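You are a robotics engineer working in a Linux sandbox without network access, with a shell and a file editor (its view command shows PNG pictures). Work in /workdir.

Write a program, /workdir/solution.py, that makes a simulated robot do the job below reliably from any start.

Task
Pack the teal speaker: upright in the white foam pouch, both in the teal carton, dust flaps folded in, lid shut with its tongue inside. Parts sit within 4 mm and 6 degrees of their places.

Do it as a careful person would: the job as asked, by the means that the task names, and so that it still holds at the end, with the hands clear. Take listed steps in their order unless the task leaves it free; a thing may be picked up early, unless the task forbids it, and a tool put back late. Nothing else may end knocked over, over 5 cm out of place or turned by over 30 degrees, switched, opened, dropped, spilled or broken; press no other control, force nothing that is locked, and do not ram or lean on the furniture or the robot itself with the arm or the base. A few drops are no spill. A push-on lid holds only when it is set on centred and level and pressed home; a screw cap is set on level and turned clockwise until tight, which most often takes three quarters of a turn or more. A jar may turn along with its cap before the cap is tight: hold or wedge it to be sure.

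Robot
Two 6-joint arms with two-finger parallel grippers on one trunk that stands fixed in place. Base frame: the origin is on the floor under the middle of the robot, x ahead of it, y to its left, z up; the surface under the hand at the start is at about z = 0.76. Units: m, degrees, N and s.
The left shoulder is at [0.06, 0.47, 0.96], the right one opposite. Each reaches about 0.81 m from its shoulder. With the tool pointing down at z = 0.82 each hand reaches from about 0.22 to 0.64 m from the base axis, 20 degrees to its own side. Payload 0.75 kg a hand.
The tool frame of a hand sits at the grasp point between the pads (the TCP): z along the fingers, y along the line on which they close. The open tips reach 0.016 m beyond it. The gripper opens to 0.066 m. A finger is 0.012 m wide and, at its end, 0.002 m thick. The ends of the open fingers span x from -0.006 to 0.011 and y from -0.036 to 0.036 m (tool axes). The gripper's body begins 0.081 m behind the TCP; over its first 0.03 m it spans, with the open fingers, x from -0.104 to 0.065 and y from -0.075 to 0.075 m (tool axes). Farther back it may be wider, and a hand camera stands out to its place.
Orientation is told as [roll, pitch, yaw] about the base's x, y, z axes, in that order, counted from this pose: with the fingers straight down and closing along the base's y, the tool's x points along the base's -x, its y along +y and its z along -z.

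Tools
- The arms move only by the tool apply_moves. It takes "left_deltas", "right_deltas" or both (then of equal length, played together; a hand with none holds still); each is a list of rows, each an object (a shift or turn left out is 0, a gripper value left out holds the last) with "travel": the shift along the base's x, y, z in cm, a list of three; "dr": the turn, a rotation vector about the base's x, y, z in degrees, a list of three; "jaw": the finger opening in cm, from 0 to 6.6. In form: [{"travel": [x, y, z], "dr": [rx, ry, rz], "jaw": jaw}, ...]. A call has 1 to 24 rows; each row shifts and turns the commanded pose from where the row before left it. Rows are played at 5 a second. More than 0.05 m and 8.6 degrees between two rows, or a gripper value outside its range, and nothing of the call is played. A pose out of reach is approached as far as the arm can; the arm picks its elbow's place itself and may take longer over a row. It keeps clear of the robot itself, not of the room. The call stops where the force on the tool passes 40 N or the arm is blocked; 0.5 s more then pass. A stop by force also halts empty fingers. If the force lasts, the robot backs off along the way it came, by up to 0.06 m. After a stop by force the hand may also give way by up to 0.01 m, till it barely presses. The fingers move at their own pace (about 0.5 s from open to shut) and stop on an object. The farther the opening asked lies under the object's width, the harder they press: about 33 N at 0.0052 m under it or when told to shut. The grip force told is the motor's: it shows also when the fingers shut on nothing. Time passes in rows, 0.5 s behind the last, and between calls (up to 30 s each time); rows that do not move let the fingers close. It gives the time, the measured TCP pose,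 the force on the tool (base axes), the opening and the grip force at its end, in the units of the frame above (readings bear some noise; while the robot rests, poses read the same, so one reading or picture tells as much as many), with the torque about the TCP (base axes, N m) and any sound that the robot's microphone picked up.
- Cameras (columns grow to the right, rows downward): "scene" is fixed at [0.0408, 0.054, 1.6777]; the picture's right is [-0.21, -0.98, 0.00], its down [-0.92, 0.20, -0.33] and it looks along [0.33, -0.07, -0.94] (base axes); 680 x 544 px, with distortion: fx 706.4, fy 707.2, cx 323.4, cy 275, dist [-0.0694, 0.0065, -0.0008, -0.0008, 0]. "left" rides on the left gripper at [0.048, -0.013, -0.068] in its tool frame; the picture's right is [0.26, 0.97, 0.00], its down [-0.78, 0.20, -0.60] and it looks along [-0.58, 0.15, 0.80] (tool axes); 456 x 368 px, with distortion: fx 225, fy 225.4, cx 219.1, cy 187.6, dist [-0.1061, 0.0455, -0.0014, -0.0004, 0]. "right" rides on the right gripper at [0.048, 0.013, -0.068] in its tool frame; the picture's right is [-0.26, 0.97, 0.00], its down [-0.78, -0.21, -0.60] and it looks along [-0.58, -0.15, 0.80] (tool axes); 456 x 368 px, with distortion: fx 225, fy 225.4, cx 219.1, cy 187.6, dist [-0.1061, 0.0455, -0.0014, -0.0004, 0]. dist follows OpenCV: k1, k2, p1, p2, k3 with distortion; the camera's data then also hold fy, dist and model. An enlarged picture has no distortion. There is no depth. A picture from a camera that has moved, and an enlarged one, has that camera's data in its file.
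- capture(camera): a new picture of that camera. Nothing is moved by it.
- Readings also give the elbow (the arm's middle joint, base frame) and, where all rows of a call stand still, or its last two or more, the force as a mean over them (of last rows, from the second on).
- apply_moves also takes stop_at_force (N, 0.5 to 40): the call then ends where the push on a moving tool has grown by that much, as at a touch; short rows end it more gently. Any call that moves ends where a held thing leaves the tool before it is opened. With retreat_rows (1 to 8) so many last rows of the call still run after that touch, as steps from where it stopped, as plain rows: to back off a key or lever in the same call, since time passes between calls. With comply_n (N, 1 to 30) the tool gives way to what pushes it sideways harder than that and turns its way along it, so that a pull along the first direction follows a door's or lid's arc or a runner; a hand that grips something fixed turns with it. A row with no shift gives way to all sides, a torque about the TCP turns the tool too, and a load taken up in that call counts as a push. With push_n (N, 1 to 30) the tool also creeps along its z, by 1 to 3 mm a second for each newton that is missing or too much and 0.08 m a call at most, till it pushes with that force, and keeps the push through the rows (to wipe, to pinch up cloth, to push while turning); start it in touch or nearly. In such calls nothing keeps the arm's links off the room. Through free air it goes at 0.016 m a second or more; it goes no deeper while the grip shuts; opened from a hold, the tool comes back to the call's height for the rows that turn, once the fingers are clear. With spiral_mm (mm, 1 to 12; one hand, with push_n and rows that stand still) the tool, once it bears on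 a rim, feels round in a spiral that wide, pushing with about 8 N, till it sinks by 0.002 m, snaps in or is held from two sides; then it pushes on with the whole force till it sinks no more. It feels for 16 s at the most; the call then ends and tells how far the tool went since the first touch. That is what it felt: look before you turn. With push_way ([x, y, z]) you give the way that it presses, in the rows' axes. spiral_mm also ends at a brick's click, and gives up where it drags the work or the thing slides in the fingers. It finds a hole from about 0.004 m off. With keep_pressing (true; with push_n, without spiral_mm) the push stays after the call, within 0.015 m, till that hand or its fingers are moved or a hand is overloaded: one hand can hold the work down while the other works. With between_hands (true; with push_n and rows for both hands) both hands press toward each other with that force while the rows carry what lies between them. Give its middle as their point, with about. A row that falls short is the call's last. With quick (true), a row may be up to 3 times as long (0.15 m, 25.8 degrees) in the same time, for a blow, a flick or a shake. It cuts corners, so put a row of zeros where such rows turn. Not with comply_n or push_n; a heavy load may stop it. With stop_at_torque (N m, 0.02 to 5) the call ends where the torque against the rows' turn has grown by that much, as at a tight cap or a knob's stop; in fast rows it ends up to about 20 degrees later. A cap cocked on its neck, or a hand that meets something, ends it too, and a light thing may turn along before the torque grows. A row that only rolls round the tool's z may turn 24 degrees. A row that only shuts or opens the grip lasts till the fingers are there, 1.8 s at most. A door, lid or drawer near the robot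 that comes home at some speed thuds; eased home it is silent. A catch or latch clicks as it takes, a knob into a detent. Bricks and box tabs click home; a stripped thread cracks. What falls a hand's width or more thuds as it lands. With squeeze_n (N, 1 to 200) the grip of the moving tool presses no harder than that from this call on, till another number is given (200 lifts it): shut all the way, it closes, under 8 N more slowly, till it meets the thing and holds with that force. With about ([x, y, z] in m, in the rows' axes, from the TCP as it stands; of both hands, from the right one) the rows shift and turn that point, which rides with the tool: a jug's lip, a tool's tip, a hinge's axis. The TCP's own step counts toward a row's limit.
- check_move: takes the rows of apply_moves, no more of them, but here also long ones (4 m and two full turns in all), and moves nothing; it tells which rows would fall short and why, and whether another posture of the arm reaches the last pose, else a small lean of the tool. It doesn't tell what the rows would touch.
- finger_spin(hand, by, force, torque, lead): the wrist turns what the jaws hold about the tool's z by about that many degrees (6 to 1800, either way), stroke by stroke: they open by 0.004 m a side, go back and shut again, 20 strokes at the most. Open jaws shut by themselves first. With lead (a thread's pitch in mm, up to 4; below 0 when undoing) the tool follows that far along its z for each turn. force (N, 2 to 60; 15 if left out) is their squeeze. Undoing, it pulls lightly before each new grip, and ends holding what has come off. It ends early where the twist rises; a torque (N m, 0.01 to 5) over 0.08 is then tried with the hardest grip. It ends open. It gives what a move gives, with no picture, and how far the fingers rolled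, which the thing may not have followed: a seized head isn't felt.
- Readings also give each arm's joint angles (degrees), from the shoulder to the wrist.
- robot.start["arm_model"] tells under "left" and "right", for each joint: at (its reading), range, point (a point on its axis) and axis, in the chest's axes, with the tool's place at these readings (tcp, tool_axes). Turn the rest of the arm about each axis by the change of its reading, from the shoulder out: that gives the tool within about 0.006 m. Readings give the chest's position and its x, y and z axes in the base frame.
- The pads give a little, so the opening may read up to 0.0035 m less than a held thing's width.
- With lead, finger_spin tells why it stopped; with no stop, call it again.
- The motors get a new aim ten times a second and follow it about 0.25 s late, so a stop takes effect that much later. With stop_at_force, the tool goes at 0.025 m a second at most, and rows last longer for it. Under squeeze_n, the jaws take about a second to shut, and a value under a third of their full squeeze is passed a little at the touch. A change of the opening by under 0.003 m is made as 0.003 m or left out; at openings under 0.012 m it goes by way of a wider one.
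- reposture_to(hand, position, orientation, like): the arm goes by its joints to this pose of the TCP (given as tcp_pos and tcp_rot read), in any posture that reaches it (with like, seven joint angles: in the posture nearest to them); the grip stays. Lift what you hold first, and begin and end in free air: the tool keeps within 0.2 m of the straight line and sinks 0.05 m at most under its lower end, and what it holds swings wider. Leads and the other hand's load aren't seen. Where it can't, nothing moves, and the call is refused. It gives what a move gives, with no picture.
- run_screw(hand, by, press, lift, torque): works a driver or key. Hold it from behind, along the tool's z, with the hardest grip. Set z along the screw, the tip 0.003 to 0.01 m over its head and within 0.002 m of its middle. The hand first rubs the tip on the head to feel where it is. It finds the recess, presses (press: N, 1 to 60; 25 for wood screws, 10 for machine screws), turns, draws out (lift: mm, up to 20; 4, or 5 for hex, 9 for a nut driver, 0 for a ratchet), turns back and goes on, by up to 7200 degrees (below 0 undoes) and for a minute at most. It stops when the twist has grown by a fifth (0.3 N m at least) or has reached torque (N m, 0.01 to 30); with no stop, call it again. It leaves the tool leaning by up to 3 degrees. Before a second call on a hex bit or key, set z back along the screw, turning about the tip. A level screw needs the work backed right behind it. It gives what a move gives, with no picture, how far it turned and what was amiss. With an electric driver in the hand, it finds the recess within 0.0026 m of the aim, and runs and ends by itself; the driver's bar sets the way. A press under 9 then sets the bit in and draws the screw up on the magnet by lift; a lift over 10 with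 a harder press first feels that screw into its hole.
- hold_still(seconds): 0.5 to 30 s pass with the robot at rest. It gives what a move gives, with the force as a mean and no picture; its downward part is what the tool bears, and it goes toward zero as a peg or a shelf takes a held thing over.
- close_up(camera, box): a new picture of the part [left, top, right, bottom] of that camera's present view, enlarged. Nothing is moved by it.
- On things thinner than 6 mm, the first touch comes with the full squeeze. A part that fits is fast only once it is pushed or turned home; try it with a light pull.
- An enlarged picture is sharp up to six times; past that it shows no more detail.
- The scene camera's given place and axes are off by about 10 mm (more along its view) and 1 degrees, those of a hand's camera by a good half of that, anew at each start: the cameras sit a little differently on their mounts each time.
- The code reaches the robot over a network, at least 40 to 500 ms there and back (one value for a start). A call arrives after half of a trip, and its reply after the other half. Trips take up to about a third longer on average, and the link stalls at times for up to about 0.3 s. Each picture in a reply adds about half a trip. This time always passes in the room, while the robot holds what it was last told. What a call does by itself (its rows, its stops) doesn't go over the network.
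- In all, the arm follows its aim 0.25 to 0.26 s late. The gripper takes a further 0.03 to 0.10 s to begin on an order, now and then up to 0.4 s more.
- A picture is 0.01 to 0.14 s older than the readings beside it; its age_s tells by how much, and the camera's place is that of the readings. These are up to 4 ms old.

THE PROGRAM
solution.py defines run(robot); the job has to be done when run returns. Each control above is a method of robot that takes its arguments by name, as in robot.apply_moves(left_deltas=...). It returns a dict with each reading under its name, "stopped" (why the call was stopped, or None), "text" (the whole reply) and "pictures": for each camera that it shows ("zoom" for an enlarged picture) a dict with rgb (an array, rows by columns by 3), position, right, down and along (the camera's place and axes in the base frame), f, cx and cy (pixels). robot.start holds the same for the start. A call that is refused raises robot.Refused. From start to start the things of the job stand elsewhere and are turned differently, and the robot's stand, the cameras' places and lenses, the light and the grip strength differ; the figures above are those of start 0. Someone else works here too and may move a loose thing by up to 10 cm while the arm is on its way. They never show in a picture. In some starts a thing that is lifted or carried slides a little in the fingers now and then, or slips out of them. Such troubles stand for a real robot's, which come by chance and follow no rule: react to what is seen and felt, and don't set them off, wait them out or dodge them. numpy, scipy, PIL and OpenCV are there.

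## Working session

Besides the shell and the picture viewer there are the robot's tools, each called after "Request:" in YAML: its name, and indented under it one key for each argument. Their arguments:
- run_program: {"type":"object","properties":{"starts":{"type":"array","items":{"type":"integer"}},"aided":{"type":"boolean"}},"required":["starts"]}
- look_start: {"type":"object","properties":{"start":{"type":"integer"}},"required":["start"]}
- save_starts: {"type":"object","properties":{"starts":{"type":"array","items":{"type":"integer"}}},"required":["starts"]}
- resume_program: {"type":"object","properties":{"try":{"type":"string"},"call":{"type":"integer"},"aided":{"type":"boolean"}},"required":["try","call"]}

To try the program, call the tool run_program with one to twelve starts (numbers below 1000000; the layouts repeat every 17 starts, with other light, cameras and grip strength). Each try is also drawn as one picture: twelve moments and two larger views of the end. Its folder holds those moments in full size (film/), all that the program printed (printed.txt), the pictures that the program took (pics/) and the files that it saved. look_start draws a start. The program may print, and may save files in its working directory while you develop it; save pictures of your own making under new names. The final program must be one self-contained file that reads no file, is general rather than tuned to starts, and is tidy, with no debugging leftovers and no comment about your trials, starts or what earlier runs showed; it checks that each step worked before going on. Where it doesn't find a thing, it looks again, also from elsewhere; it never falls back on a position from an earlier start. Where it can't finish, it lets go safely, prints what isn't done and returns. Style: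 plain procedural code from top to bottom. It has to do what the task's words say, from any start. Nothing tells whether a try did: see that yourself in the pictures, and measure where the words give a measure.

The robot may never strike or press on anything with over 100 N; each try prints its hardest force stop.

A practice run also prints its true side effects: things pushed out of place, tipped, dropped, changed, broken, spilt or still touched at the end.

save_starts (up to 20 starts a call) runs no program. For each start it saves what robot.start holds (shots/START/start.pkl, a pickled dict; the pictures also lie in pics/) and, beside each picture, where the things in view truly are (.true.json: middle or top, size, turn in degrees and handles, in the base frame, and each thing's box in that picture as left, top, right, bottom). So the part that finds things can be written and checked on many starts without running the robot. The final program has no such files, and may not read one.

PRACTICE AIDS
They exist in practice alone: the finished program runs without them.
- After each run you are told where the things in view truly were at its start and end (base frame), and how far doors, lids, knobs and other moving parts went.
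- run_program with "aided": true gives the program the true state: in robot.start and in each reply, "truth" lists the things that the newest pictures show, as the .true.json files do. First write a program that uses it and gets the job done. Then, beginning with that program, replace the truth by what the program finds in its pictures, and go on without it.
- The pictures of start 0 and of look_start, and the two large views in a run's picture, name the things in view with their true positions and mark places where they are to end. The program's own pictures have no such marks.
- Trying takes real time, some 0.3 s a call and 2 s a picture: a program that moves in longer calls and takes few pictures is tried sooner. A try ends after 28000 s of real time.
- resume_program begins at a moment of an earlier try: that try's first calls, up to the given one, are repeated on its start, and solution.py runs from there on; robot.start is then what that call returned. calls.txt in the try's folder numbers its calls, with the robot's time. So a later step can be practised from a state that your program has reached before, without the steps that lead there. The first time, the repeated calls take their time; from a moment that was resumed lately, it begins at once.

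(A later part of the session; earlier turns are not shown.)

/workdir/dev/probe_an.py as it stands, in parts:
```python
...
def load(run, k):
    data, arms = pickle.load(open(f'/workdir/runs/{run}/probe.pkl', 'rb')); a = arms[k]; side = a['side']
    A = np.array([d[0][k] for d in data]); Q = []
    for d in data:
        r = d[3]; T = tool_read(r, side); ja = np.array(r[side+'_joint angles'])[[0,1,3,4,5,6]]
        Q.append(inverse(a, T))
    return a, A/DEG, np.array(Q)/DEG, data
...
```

```bash
cd /workdir
for s in 1 8 5; do echo == $s; cat runs/012_start$s/printed.txt | tail -5; grep -v -e 'settle' -e fingers runs/012_start$s/dbg.txt | cut -c1-230 | tail -32; done
```

```text
== 1
speaker 0.7737226277372263 [-1.72  1.3  -0.98  0.23  0.42  0.82]
the left hand met something on its way down
the left hand met something on its way down
the carton is not in sight
[31]   jaw 0 {'squeeze_n': 25} 0.0517 23.6
[33] hold fit 15 q0.99 gap 0.0517 change [-0.4 -0.7  0.1  0.9 -0.  -0. ] tips [ 1.  -1.  70.6] pou [416, -30, 805] 156.0 t0 spe [417, -179, 830] -87.0 t1
[36] look r pouch fit 16 q1.00 change [-0.1  0.4 -0.2  0.1] tilt [ 0.  -0.1] vs truth [ 3.1 -0.1 -0.1]
[38] hold fit 17 q0.98 gap 0.0517 change [ 0.  -0.1  0.  -0.  -0.1  0.2] tips [ 1.  -1.  70.6] pou [416, -30, 805] 156.0 t0 spe [419, -27, 918] 155.0 t2
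[46]   lower [3.4 4.1 3.4]
[47]   lower [-2.5 -3.2 -5.7]
[54]   jaw 0 {'squeeze_n': 3} 0.0521 4.5
[55]   jaw 0.055999999999999994 {} 0.0561 0.1
[58] look r pouch fit 18 q0.78 change [ 0.3 -4.3  0.2 -0.8] tilt [ 0.1 -0.1] vs truth [ 3.7 -0.1  0.1]
[58] checkpoint 58 car [460, 149, 819] -169.0 t0 f+ 132.0 f- 132.0 lid 140.1 pou [417, -26, 805] 155.0 t0 spe [417, -27, 812] 156.0 t0 tongue 100.0 t=80.8 real=274
[58] == move pouch left pitch 10 carton t=80.8 real=274
[63] look l pouch fit 22 q0.77 change [ 8.3  8.4 -0.7  4.5] tilt [-0.1  0. ] vs truth [-7.4 -4.2 -0.6]
[66] look l pouch fit 24 q0.67 change [ 2.7 -0.5  0.  -1.6] tilt [-0.1  0.1] vs truth [-9.7 -2.8 -0.6]
[68] look l pouch fit 25 q0.66 change [ 2.4  3.  -0.5 -1.4] tilt [ 0.7 -1.9] vs truth [-13.1  -4.6  -1. ]
[70] look l pouch fit 26 q0.84 change [-0.4  0.9  0.5  0.1] tilt [-1.1 -0.8] vs truth [-13.1  -5.6  -0.5]
[72] look l pouch fit 27 q0.68 change [-1.1 -3.  -0.5  0.2] tilt [2.6 7.3] vs truth [-10.8  -3.3  -1. ]
[74] look l pouch fit 28 q0.74 change [-2.2 -3.2  0.5  0.3] tilt [1.3 5.4] vs truth [-7.6 -1.3 -0.5]
[76] look l pouch fit 29 q0.67 change [ 2.6 -0.3  0.4 -0.2] tilt [-0.   0.9] vs truth [-9.9 -0.  -0.1]
[81]   lower [ 0.6 -2.  -0.1]
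[84]   jaw 0 {'squeeze_n': 25} 0.0565 22.6
[86] hold fit 30 q0.52 gap 0.0565 change [-1.  -2.4 -0.   0.4 -0.8 -0.5] tips [ 1.2  2.4 76. ] pou [414, -24, 828] 155.0 t1 spe [414, -24, 835] 155.0 t1
[88] look l carton fit 31 q0.93 change [ 9.6  3.7 -0.1  0.9] tilt [0. 0.] vs truth [-10.9  -1.   -0.1]
[90] hold fit 32 q0.50 gap 0.0565 change [-1.   0.1 -0.1 -0.3 -0.8 -0.1] tips [ 2.2  2.4 76.1] pou [459, 145, 936] -167.0 t2 spe [459, 145, 943] -167.0 t2
[95] FAIL lower the left hand met something on its way down fit 32 0.49523809523809526
[95] FAIL carry_next the left hand met something on its way down fit 32 0.49523809523809526
[98] scene carton q0.81 [ 440.  115. -167.]
[98] == move pouch left pitch 12 carton t=141.1 real=477
[101] look l carton fit 34 q0.70 change [11.   4.1 -0.6  0.5] tilt [0. 0.] vs truth [-11.6  -1.6  -0.6]
[103] hold fit 35 q0.49 gap 0.0567 change [ 0.  -0.4  0.5 -1.  -0.6  0.4] tips [ 2.1  2.8 75.6] pou [457, 143, 952] -167.0 t3 spe [456, 143, 959] -167.0 t3
[106] FAIL lower the left hand met something on its way down fit 35 0.4855769230769231
[106] FAIL carry_next the left hand met something on its way down fit 35 0.4855769230769231
[111] scene carton q0.11 None
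== 8
the right hand met something on its way down
speaker 0.7086092715231788 [   0.     -2.51   -2.57    1.05   -0.13 -179.85]
the pouch is not where it was seen before
the pouch is not where it was seen before
[51] FAIL lower the right hand met something on its way down fit 17 0.9391304347826087
[51] FAIL carry_next the right hand met something on its way down fit 17 0.9391304347826087
[54] scene speaker q0.94 [389. -23. -80.]
[55] scene pouch q1.00 [265.  -9.  90.]
[56] scene carton q0.89 [412. 167. -47.]
[58] look r pouch fit 23 q1.00 change [ 0.8 -0.7  1.2 -0.2] tilt [ 0.  -0.1] vs truth [-11.6  -0.1   1.2]
[58] == move speaker right pitch 10 pouch t=94.8 real=300
[60] look r speaker fit 24 q0.96 change [-1.   0.5 -0.9 -0.3] tilt [-0. -0.] vs truth [-10.5   1.5  -0.9]
[62] look r speaker fit 25 q0.92 change [ 0.1 -1.1 -0.1  0. ] tilt [0. 0.] vs truth [-11.6   1.3  -0.9]
[67]   lower [0.7 1.8 3.8]
[69]   jaw 0 {'squeeze_n': 25} 0.0515 26.5
[71] hold fit 26 q1.00 gap 0.0515 change [-0.8  0.1 -0.3  0.6 -0.1  0.2] tips [ 0.1 -0.9 72.4] pou [272, -1, 805] -90.0 t0 spe [392, -20, 826] -80.0 t1
[73] look r pouch fit 27 q1.00 change [ 0.3  0.4 -0.2 -0.2] tilt [-0.  -0.1] vs truth [-12.    0.3   1. ]
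[75] hold fit 28 q1.00 gap 0.0515 change [ 0.  -0.1  0.1  0.1  0.1  0.1] tips [ 0.1 -0.9 72.3] pou [272, -1, 805] -90.0 t0 spe [269, -4, 908] -91.0 t1
[83]   lower [-0.2  0.5  0.7]
[84]   lower [-2.7 -0.6 -0.1]
[91]   jaw 0 {'squeeze_n': 3} 0.052 4.0
[92]   jaw 0.055999999999999994 {} 0.056 0.1
[95] look r pouch fit 29 q0.81 change [-3.  -4.3 -0.4  0.1] tilt [-0.2 -0.2] vs truth [-11.7   0.3   0.6]
[95] checkpoint 95 car [420, 173, 819] -47.0 t0 f+ 132.0 f- 132.0 lid 140.1 pou [276, -4, 805] -90.0 t0 spe [278, -7, 812] -90.0 t0 tongue 100.0 t=145.6 real=468
[95] == move pouch left pitch 0 carton t=145.6 real=468
[100] look l pouch fit 33 q0.71 change [-31.6  21.2  -0.1  -0.4] tilt [-0.  -0.1] vs truth [-33.  -31.3   0.5]
[104] look l pouch fit 36 q0.68 change [ 11.8 -24.7  -0.1  -2. ] tilt [ 0.2 -0.1] vs truth [ -8.2 -19.7   0.4]
[107] FAIL look the pouch is not where it was seen before fit 38 0.5233160621761658
[107] FAIL carry_next the pouch is not where it was seen before fit 38 0.5233160621761658
[110] scene pouch q0.52 [269. -11.  90.]
[111] scene carton q0.90 [412. 167. -47.]
[113] look r pouch fit 42 q0.65 change [ 0.6 -0.9  1.  -0.8] tilt [-2.6  5.3] vs truth [-10.7   0.7   1. ]
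[113] == move pouch left pitch 0 carton t=180.8 real=561
[119] look l pouch fit 46 q0.76 change [-21.3  -0.3  -0.8   2.7] tilt [-0.  -0.2] vs truth [-10.6 -20.7   0.1]
[123] FAIL look the pouch is not where it was seen before fit 49 0.639269406392694
[123] FAIL carry_next the pouch is not where it was seen before fit 49 0.639269406392694
== 5
    try: r = f(*a, **k)
             ~^^^^^^^^^
  File "/workdir/main.py", line 464, in drive
    raise Trouble('the %s arm was stopped: %s' % (side, reply['stopped']))
main.Trouble: the left arm was stopped: stopped in row 10 (left hand): the force on the tool passed its limit at 44 N (the readings are from after the stop); the commanded pose is now the measured one
[117] look r pouch fit 41 q0.74 change [-0.1  0.5 -0.4  0.7] tilt [0.  0.2] vs truth [-2.6 -0.7 -0.4]
[117] == move pouch left pitch 20 carton t=228.7 real=697
[120] look l pouch fit 42 q0.83 change [-0.6 10.5  1.  -1.2] tilt [ 0.1 -1.1] vs truth [-11.6  -6.4   0.6]
[122] look l pouch fit 43 q0.68 change [-0.4 -0.1  0.2 -0.3] tilt [ 0.5 -1.4] vs truth [-11.3  -6.7   0.8]
[130]   lower [ 0.9 -1.3  4.7]
[133]   jaw 0 {'squeeze_n': 25} 0.0566 22.6
[135] hold fit 44 q0.48 gap 0.0566 change [-0.3 -0.3  0.2 -0.1 -0.7 -0.3] tips [ 0.9  2.2 82.4] pou [443, -79, 825] -61.0 t1 spe [443, -79, 832] -61.0 t1
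[138] look l carton fit 45 q0.85 change [-11.1   0.8  -0.9  -0.7] tilt [0. 0.] vs truth [-13.1  -4.3  -0.9]
[140] hold fit 46 q0.55 gap 0.0566 change [ 0.8  0.   1.7 -0.2  2.3  0.7] tips [ 0.1  2.2 80.7] pou [394, 144, 930] 33.0 t2 spe [394, 143, 937] 33.0 t2
[145]   lower [ 0.1 -0.   0.4]
[146]   lower [-0.4  1.6  1.3]
[151]   jaw 0 {'squeeze_n': 3} 0.0574 3.9
[152]   jaw 0.066 {} 0.0619 0.2
[154]   ! apply_moves None heard: thud
[156] look l carton fit 48 q0.68 change [-29.5  23.8  -0.5  -6.3] tilt [-0.1 -0.5] vs truth [-10.6  -4.   -1.5]
[156] checkpoint 156 car [358, 148, 819] 25.0 t0 f+ 133.1 f- 133.0 lid 152.2 pou [355, 147, 809] 23.0 t0 spe [353, 148, 816] 21.0 t0 tongue 100.4 t=290.0 real=926
[161] fold 0 [2.1 0.  0. ] car [358, 148, 819] 25.0 t0 f+ 96.7 f- 133.0 lid 152.3 pou [355, 147, 809] 23.0 t0 spe [353, 148, 816] 21.0 t0 tongue 100.4
[163] fold 0 [ 2.1 -2.6 -2. ] car [358, 148, 819] 25.0 t0 f+ 30.1 f- 133.0 lid 152.3 pou [355, 147, 809] 23.0 t0 spe [353, 148, 816] 21.0 t0 tongue 100.4
[164]   ! apply_moves None heard: thud
[165] fold 0 [ 2.7 -2.9 11.1] car [358, 147, 819] 25.0 t1 f+ -0.0 f- 133.0 lid 152.4 pou [355, 147, 810] 23.0 t1 spe [354, 147, 817] 21.0 t1 tongue 100.4
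[167] up car [358, 148, 819] 25.0 t0 f+ 39.8 f- 133.0 lid 152.4 pou [355, 147, 809] 23.0 t0 spe [354, 148, 816] 21.0 t0 tongue 100.4
[167] checkpoint 167 car [358, 148, 819] 25.0 t0 f+ 39.8 f- 133.0 lid 152.4 pou [355, 147, 809] 23.0 t0 spe [354, 148, 816] 21.0 t0 tongue 100.4 t=310.2 real=996
[170] fold 1 [-1.5  2.6 -0.3] car [358, 148, 819] 25.0 t0 f+ 39.9 f- 92.8 lid 152.4 pou [355, 147, 809] 23.0 t0 spe [354, 148, 816] 21.0 t0 tongue 100.4
[172] fold 1 [-4.1 -1.2 -1.6] car [365, 149, 819] 26.0 t0 f+ 30.3 f- 50.6 lid 152.5 pou [362, 148, 809] 24.0 t0 spe [360, 148, 816] 23.0 t0 tongue 100.4
[173]   ! apply_moves None heard: thud
[174] fold 1 [-1.1 -2.7 11. ] car [375, 152, 819] 26.0 t0 f+ 10.0 f- -0.0 lid 152.5 pou [373, 151, 809] 24.0 t0 spe [370, 151, 816] 23.0 t0 tongue 100.4
[176] up car [375, 152, 819] 26.0 t0 f+ 39.7 f- 39.8 lid 152.6 pou [373, 151, 809] 24.0 t0 spe [371, 152, 816] 23.0 t0 tongue 100.5
[176] checkpoint 176 car [375, 152, 819] 26.0 t0 f+ 39.7 f- 39.8 lid 152.6 pou [373, 151, 809] 24.0 t0 spe [371, 152, 816] 23.0 t0 tongue 100.5 t=325.1 real=1053
[180] fold 2 [ 3.2 -3.3  8.7] car [371, 163, 819] 26.0 t0 f+ 40.1 f- 40.2 lid 123.5 pou [369, 162, 809] 23.0 t0 spe [367, 161, 816] 22.0 t0 tongue 110.0
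[182] fold 2 [ 4.  -5.2 18. ] car [373, 161, 820] 26.0 t2 f+ 39.5 f- 39.5 lid 77.7 pou [370, 161, 810] 23.0 t2 spe [369, 159, 817] 22.0 t2 tongue 110.0
[183]   ! apply_moves stopped in row 10 (left hand): the force on the tool passed its limit at 44 N (the readings are from after the stop); the commanded pose is now the measured one stops so far: 1, the hardest at 44 N | stopped 
[183] FAIL drive the left arm was stopped: stopped in row 10 (left hand): the force on the tool passed its limit at 44 N (the readings are from after the stop); the commanded pose is now the measured one fit 49 0.4899328859060403
```

```bash
cd /workdir && cat dev/mock.py dev/mock_sol.py dev/plan_test.py; python3 - <<'E'
import json
for s in range(17):
    t={x['name']:x for x in json.load(open(f'shots/{s}/pics/000_scene.true.json'))['things']}
    print(s,*[(n[-7:],[round(v*1000) for v in t[n]['centre'][:2]],t[n]['yaw']) for n in ('teal carton','white foam pouch','teal speaker')])
E
```

```text
"""A kinematic stand-in for the simulator: renders the program's own meshes. For logic tests only."""
import sys, json, pickle, copy; sys.path.insert(0, '/workdir')
import numpy as np, cv2
import main as m
from main import *
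COL = {DARK: (35, 35, 38), SHADE: (120, 120, 118), WHITE: (235, 235, 230), TEAL: (10, 170, 165)}
N = {'teal carton': 'carton', 'white foam pouch': 'pouch', 'teal speaker': 'speaker'}
def render(meshes, view, f, cx, cy, size, edge):
    w, h = size; S = 2; img = np.zeros((h*S, w*S, 3), np.uint8); img[:] = (150, 120, 80); zb = np.zeros((h*S, w*S), np.float32)
    table = slab(rect(edge, 0.9, -0.7, 0.7), TABLE-0.02, TABLE, [DARK]*3)
    u, v = np.meshgrid((np.arange(w*S)-(S-1)/2)/S, (np.arange(h*S)-(S-1)/2)/S)
    d = np.stack([(u-cx)/f, (v-cy)/f, np.ones_like(u)], -1).astype(np.float32) @ np.float32(view[:3, :3].T)
    t = (TABLE-view[2, 3])/np.minimum(d[..., 2], -1e-6); img[view[0, 3]+t*d[..., 0] > edge] = (48, 46, 46)
    mesh = moved(join(meshes), inv(view)); C = mesh['V'][mesh['F']]
    for c, col in zip(C, mesh['C']):
        vol = np.linalg.det(c)
        if vol >= 0 or c[:, 2].max() < 0.005: continue
        if c[:, 2].min() < 0.003: x0, y0, x1, y1 = 0, 0, w*S, h*S
        else:
            p = (c[:, :2]/c[:, 2:]*f+[cx, cy])*S
            x0, y0 = np.maximum(p.min(0)-2, 0).astype(int); x1, y1 = np.minimum(p.max(0)+3, [w*S, h*S]).astype(int)
        if x1 <= x0 or y1 <= y0: continue
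        X, Y = np.float32((u[0, x0:x1]-cx)/f)[None], np.float32((v[y0:y1, 0]-cy)/f)[:, None]
        e = [np.cross(c[i], c[i-1]) for i in range(3)]; a, b, cc = (np.float32(k[0])*X+np.float32(k[1])*Y+np.float32(k[2]) for k in e)
        near = (a+b+cc)/np.float32(-vol); ok = (a >= 0) & (b >= 0) & (cc >= 0) & (near > zb[y0:y1, x0:x1])
        zb[y0:y1, x0:x1][ok] = near[ok]; img[y0:y1, x0:x1][ok] = (12, 12, 12) if col == 99 else COL[col]
    return cv2.resize(img, (w, h), interpolation=cv2.INTER_AREA)
class Mock:
    class Refused(Exception): pass
    def __init__(s, layout, hook=None, edge=0.2):
        s.start = pickle.load(open(f'/workdir/shots/{layout}/start.pkl', 'rb')); s.hook = hook; s.edge = edge
        s.pose = {N[t['name']]: frame(rz(t['yaw']*DEG), [*t['centre'][:2], TABLE]) for t in json.load(open(f'/workdir/shots/{layout}/pics/000_scene.true.json'))['things'] if t['name'] in N}
        s.folds = OPEN_FOLDS.copy(); s.inside = {}; s.clock = 0; s.n = 0; s.held = {}; s.events = []
        s.tool = {k: tool_read(s.start, k) for k in ('left', 'right')}; s.gap = {k: WIDE for k in s.tool}
        s.given = {k: inv(s.tool[k]) @ camera_of(s.start['pictures'][k]) for k in s.tool}
        s.mount = {k: s.given[k] @ shift(0.004, -0.003, 0.002) for k in s.tool}
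        s.arm = {k: new_arm(s, k) for k in s.tool}
        s.cmd = dict(s.tool); s.q = {k: a['q'].copy() for k, a in s.arm.items()}; s.rng = np.random.default_rng(layout)
        for p in s.start['pictures'].values(): p.pop('dist', None); p.pop('fy', None)
    def place(s, n, T):
        for k, c in s.inside.items():
            if c == n: s.place(k, T @ inv(s.pose[n]) @ s.pose[k])
        s.pose[n] = T
    def reply(s, **k):
        r = dict(stopped=None, text='', clock=round(s.clock, 1), **k); s.n += 1
        for side, T in s.tool.items():
            r[side+'_tcp_pos'] = T[:3, 3].round(4).tolist(); r[side+'_tcp_rot'] = Rotation.from_matrix(T[:3, :3] @ DOWN).as_euler('xyz', degrees=True).round(1).tolist()
            r[side+'_grip_width'] = s.gap[side]; r[side+'_force'] = [0, 0, 0]
        r['truth'] = [dict(name=k, centre=(s.pose[n][:3, 3]+[0, 0, HEIGHT[n]/2]).tolist(), size=[0, 0, HEIGHT[n]], yaw=round(yaw_of(s.pose[n])/DEG), tilt=round(tilt_of(s.pose[n])/DEG)) for k, n in N.items()]
        if s.hook: s.hook(s)
        return r
    def drop(s, side):
        n, _ = s.held.pop(side); T = s.pose[n]; z = TABLE
        for c in ('pouch', 'carton'):
            if c != n and s.inside.get(c) != n and norm((s.pose[c]-T)[:2, 3]) < 0.02 and n != 'carton' and n not in s.inside:
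                s.inside[n] = c; z = s.pose[c][2, 3]+FLOOR[c]
        s.events.append(f'{n} falls {(T[2,3]-z)*1000:.0f} into {s.inside.get(n)}'); s.place(n, frame(rz(yaw_of(T)), [*T[:2, 3], z]))
    def apply_moves(s, left_deltas=None, right_deltas=None, **k):
        for side, rows in (('left', left_deltas), ('right', right_deltas)):
            for row in rows or []:
                t, d = np.array(row.get('travel', [0, 0, 0]))/100, np.array(row.get('dr', [0, 0, 0]))*DEG
                assert len(rows) <= 24 and norm(t) <= 0.05 and norm(d) <= 8.6*DEG and 0 <= row.get('jaw', 1) <= 6.6000001
                s.cmd[side] = frame(turn(d) @ s.cmd[side][:3, :3], s.cmd[side][:3, 3]+t); s.clock += 0.2
                qc = inverse(s.arm[side], s.cmd[side]); P = np.array([.27, .92, .2, .1, .25, .15])*DEG
                if qc[2] < 13*DEG or (np.abs(qc[[3, 5]]) > 175*DEG).any(): s.events.append(f'limit {np.round(qc/DEG)}')
                s.q[side] = np.clip(s.q[side], qc-P, qc+P)+s.rng.normal(0, 0.03*DEG, 6); T = s.tool[side] = forward(s.arm[side], s.q[side])
                if side in s.held: s.place(s.held[side][0], T @ s.held[side][1])
                if 'jaw' in row:
                    if side in s.held:
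                        if row['jaw']/100 > s.gap[side]: s.drop(side); s.gap[side] = row['jaw']/100
                    else:
                        s.gap[side] = row['jaw']/100
                        for n in ('pouch', 'speaker'):
                            p = apply(inv(s.pose[n]) @ T, TIP)
                            if row['jaw'] < 5 and abs(p[0]) < 0.03 and abs(p[1]) < 0.008 and 0.03 < p[2] < HEIGHT[n]-0.004 and side not in s.held:
                                s.held[side] = (n, inv(T) @ s.pose[n]); s.gap[side] = 2*HALF_SIZE[n][1]; s.inside.pop(n, None)
                s.touch(side)
        s.clock += 0.6
        return s.reply()
    def touch(s, side):
        for sign in (1, -1):
            tip = apply(inv(s.pose['carton']) @ s.tool[side], TIP+[0, sign*s.gap[side]/2, 0])
            for i, (y, z, x, L) in enumerate([(FLAP_HINGE[0]-tip[0], tip[2]-FLAP_HINGE[1], tip[1], FLAP_LENGTH), (FLAP_HINGE[0]+tip[0], tip[2]-FLAP_HINGE[1], tip[1], FLAP_LENGTH), (tip[1]-LID_HINGE[0], tip[2]-LID_HINGE[1], tip[0], LID_LENGTH)]):
                a = np.arctan2(z, y)
                if abs(x) < 0.02 and 0.015 < np.hypot(y, z) < L and 0 < s.folds[i]-a < 25*DEG and s.tool[side][2, 3] < 0.97 and side not in s.held: s.folds[i] = max(a, 0)
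    def picture(s, camera, box=None):
        lens = s.start['pictures'][camera]; h, w = lens['rgb'].shape[:2]
        told = camera_of(lens) if camera == 'scene' else s.tool[camera] @ s.given[camera]
        view = told @ shift(0.004, -0.003, 0.005) if camera == 'scene' else s.tool[camera] @ s.mount[camera]
        box = box or [0, 0, w, h]; k = min(w/(box[2]-box[0]), h/(box[3]-box[1]), 6); size = (int((box[2]-box[0])*k), int((box[3]-box[1])*k))
        f, cx, cy = lens['f']*k, (lens['cx']-box[0])*k, (lens['cy']-box[1])*k
        meshes = [moved(speaker_mesh(), s.pose['speaker']), moved(pouch_mesh(), s.pose['pouch']), moved(carton_mesh(s.folds), s.pose['carton'])]
        for side in s.tool: g = fingers_mesh(s.gap[side]); meshes.append(moved(dict(g, C=g['C']*0+99), s.tool[side]))
        s.clock += 0.1
        return dict(rgb=render(meshes, view, f, cx, cy, size, s.edge), position=told[:3, 3], right=told[:3, 0], down=told[:3, 1], along=told[:3, 2], f=f, cx=cx, cy=cy)
    def capture(s, camera): return s.reply(pictures={camera: s.picture(camera)})
    def close_up(s, camera, box): return s.reply(pictures={'zoom': s.picture(camera, box)})
    def hold_still(s, seconds): return s.reply()
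    def report(s):
        six = lambda T: (to_six(T)*np.repeat([1000, 1/DEG], 3)).round(1)[[0, 1, 2, 5]].tolist()
        return f"t={s.clock:.0f} calls={s.n} {s.events} spe {six(inv(s.pose['pouch']) @ s.pose['speaker'])} pou {six(inv(s.pose['carton']) @ s.pose['pouch'])} folds {(s.folds/DEG).round()}"
if __name__ == '__main__':
    import os; os.makedirs('/tmp/mock', exist_ok=True); os.chdir('/tmp/mock'); sys.path.insert(0, '/workdir/dev'); import dbg
    for layout in map(int, sys.argv[1:]):
        r = Mock(layout); m.run(dbg.Proxy(r)); print(layout, r.report())
import sys, os; sys.path[:0] = ['/workdir', '/workdir/dev']; os.makedirs('/tmp/mock', exist_ok=True); os.chdir('/tmp/mock')
from mock import *
import solution
for layout in map(int, sys.argv[1:]):
    r = Mock(layout); solution.run(r); print(layout, r.report())
import sys, json, pickle, time; sys.path.insert(0,'/workdir')
from main import *
class R: start = pickle.load(open('/workdir/shots/3/start.pkl','rb'))
arms = [new_arm(R, s) for s in ('left','right')]
N = {'teal carton': 'carton', 'white foam pouch': 'pouch', 'teal speaker': 'speaker'}
def layout(s):
    things = new_things()
    for t in json.load(open(f'/workdir/shots/{s}/pics/000_scene.true.json'))['things']:
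        if t['name'] in N: things[N[t['name']]]['pose'] = frame(rz(t['yaw']*DEG), [*t['centre'][:2], TABLE])
    return things
def play(things, area):
    o = ''; t0 = time.time()
    for k in range(6):
        if not transfers(things): break
        try: name, arm, hold, goal = next_move(arms, things, area)
        except Trouble as e: o += ' FAIL ' + str(e); break
        pitch = tilt_of(frame(DOWN) @ hold)/DEG
        if isinstance(goal, str):
            o += f" | {name[:3]}>{goal[:3]} {arm['side'][0]} p{pitch:.0f} c{way_into(arms, things, name, goal)[0]:.1f}"; del things[name]
        else:
            o += f" | {name[:3]}>({goal[0,3]:.2f},{goal[1,3]:+.2f},{yaw_of(goal)/DEG:.0f}) {arm['side'][0]} p{pitch:.0f}"; things[name]['pose'] = goal
    else: o += ' LOOP'
    return o + f' [{time.time()-t0:.1f}s]'
if __name__ == '__main__':
    for s in range(17):
        area = work_area(pickle.load(open(f'/workdir/shots/{s}/start.pkl','rb'))['pictures']['scene'], layout(s))
        print(s, np.round(area,2).ravel(), play(layout(s), area))
0 (' carton', [386, 155], -56.0) ('m pouch', [435, -34], 177.0) ('speaker', [297, -122], 43.0)
1 (' carton', [460, 149], -169.0) ('m pouch', [416, -30], 156.0) ('speaker', [420, -175], -88.0)
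2 (' carton', [350, -5], 48.0) ('m pouch', [447, -164], 30.0) ('speaker', [473, 44], -103.0)
3 (' carton', [371, 135], 3.0) ('m pouch', [440, -200], 123.0) ('speaker', [320, -77], 30.0)
4 (' carton', [448, 146], 41.0) ('m pouch', [443, -40], 119.0) ('speaker', [398, -178], 163.0)
5 (' carton', [398, 143], 32.0) ('m pouch', [481, -149], -92.0) ('speaker', [348, -42], 95.0)
6 (' carton', [413, 133], 36.0) ('m pouch', [498, -176], 42.0) ('speaker', [349, -92], -30.0)
7 (' carton', [346, 106], -17.0) ('m pouch', [450, -15], 85.0) ('speaker', [278, -84], 126.0)
8 (' carton', [420, 173], -47.0) ('m pouch', [443, -155], -137.0) ('speaker', [395, -16], -81.0)
9 (' carton', [438, 75], 129.0) ('m pouch', [405, -138], 91.0) ('speaker', [296, -77], -166.0)
10 (' carton', [384, 160], 148.0) ('m pouch', [464, -63], -117.0) ('speaker', [340, -131], -51.0)
11 (' carton', [426, 90], -166.0) ('m pouch', [447, -29], 14.0) ('speaker', [293, -138], 122.0)
12 (' carton', [428, 175], 22.0) ('m pouch', [323, 24], -114.0) ('speaker', [308, -187], 155.0)
13 (' carton', [477, 134], 161.0) ('m pouch', [449, -34], 101.0) ('speaker', [426, -157], -71.0)
14 (' carton', [411, 157], 137.0) ('m pouch', [357, -178], -40.0) ('speaker', [408, 31], -144.0)
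15 (' carton', [471, 104], -85.0) ('m pouch', [407, -79], 153.0) ('speaker', [516, -52], 100.0)
16 (' carton', [432, 155], 1.0) ('m pouch', [397, 20], -67.0) ('speaker', [314, -168], -16.0)
```

```bash
cd /workdir; ls; ls src dev runs | head -100
```

```text
__pycache__
dev
main.py
pics
runs
shots
solution.py
src
start0
dev:
__pycache__
ba.py
build.sh
dbg.py
exp.py
fing.py
fing2.py
kin.py
lib.py
mock.py
mock_sol.py
mont.py
plan_test.py
probe_an.py
sol_fold1.py
t1.py
topview.py
vis.py

runs:
002_start0
003_start16
004_start3
005_start3
006_start0
007_start3
008_start3
009_start3
010_start1
010_start8
011_start1
011_start8
012_start1
012_start5
012_start8
013_start0
013_start1
013_start5
013_start8
014_start5
015_start5
016_start5
017_start5
018_start5
019_start5
020_start5
021_start5
022_start5
023_start5
024_start5
025_start5
026_start5
027_start5
028_start5
029_start5
030_start5

src:
a_base.py
b_shapes.py
c_vision.py
d_arm.py
e_look.py
f_plan.py
g_carry.py
h_fold.py
z_run.py
```

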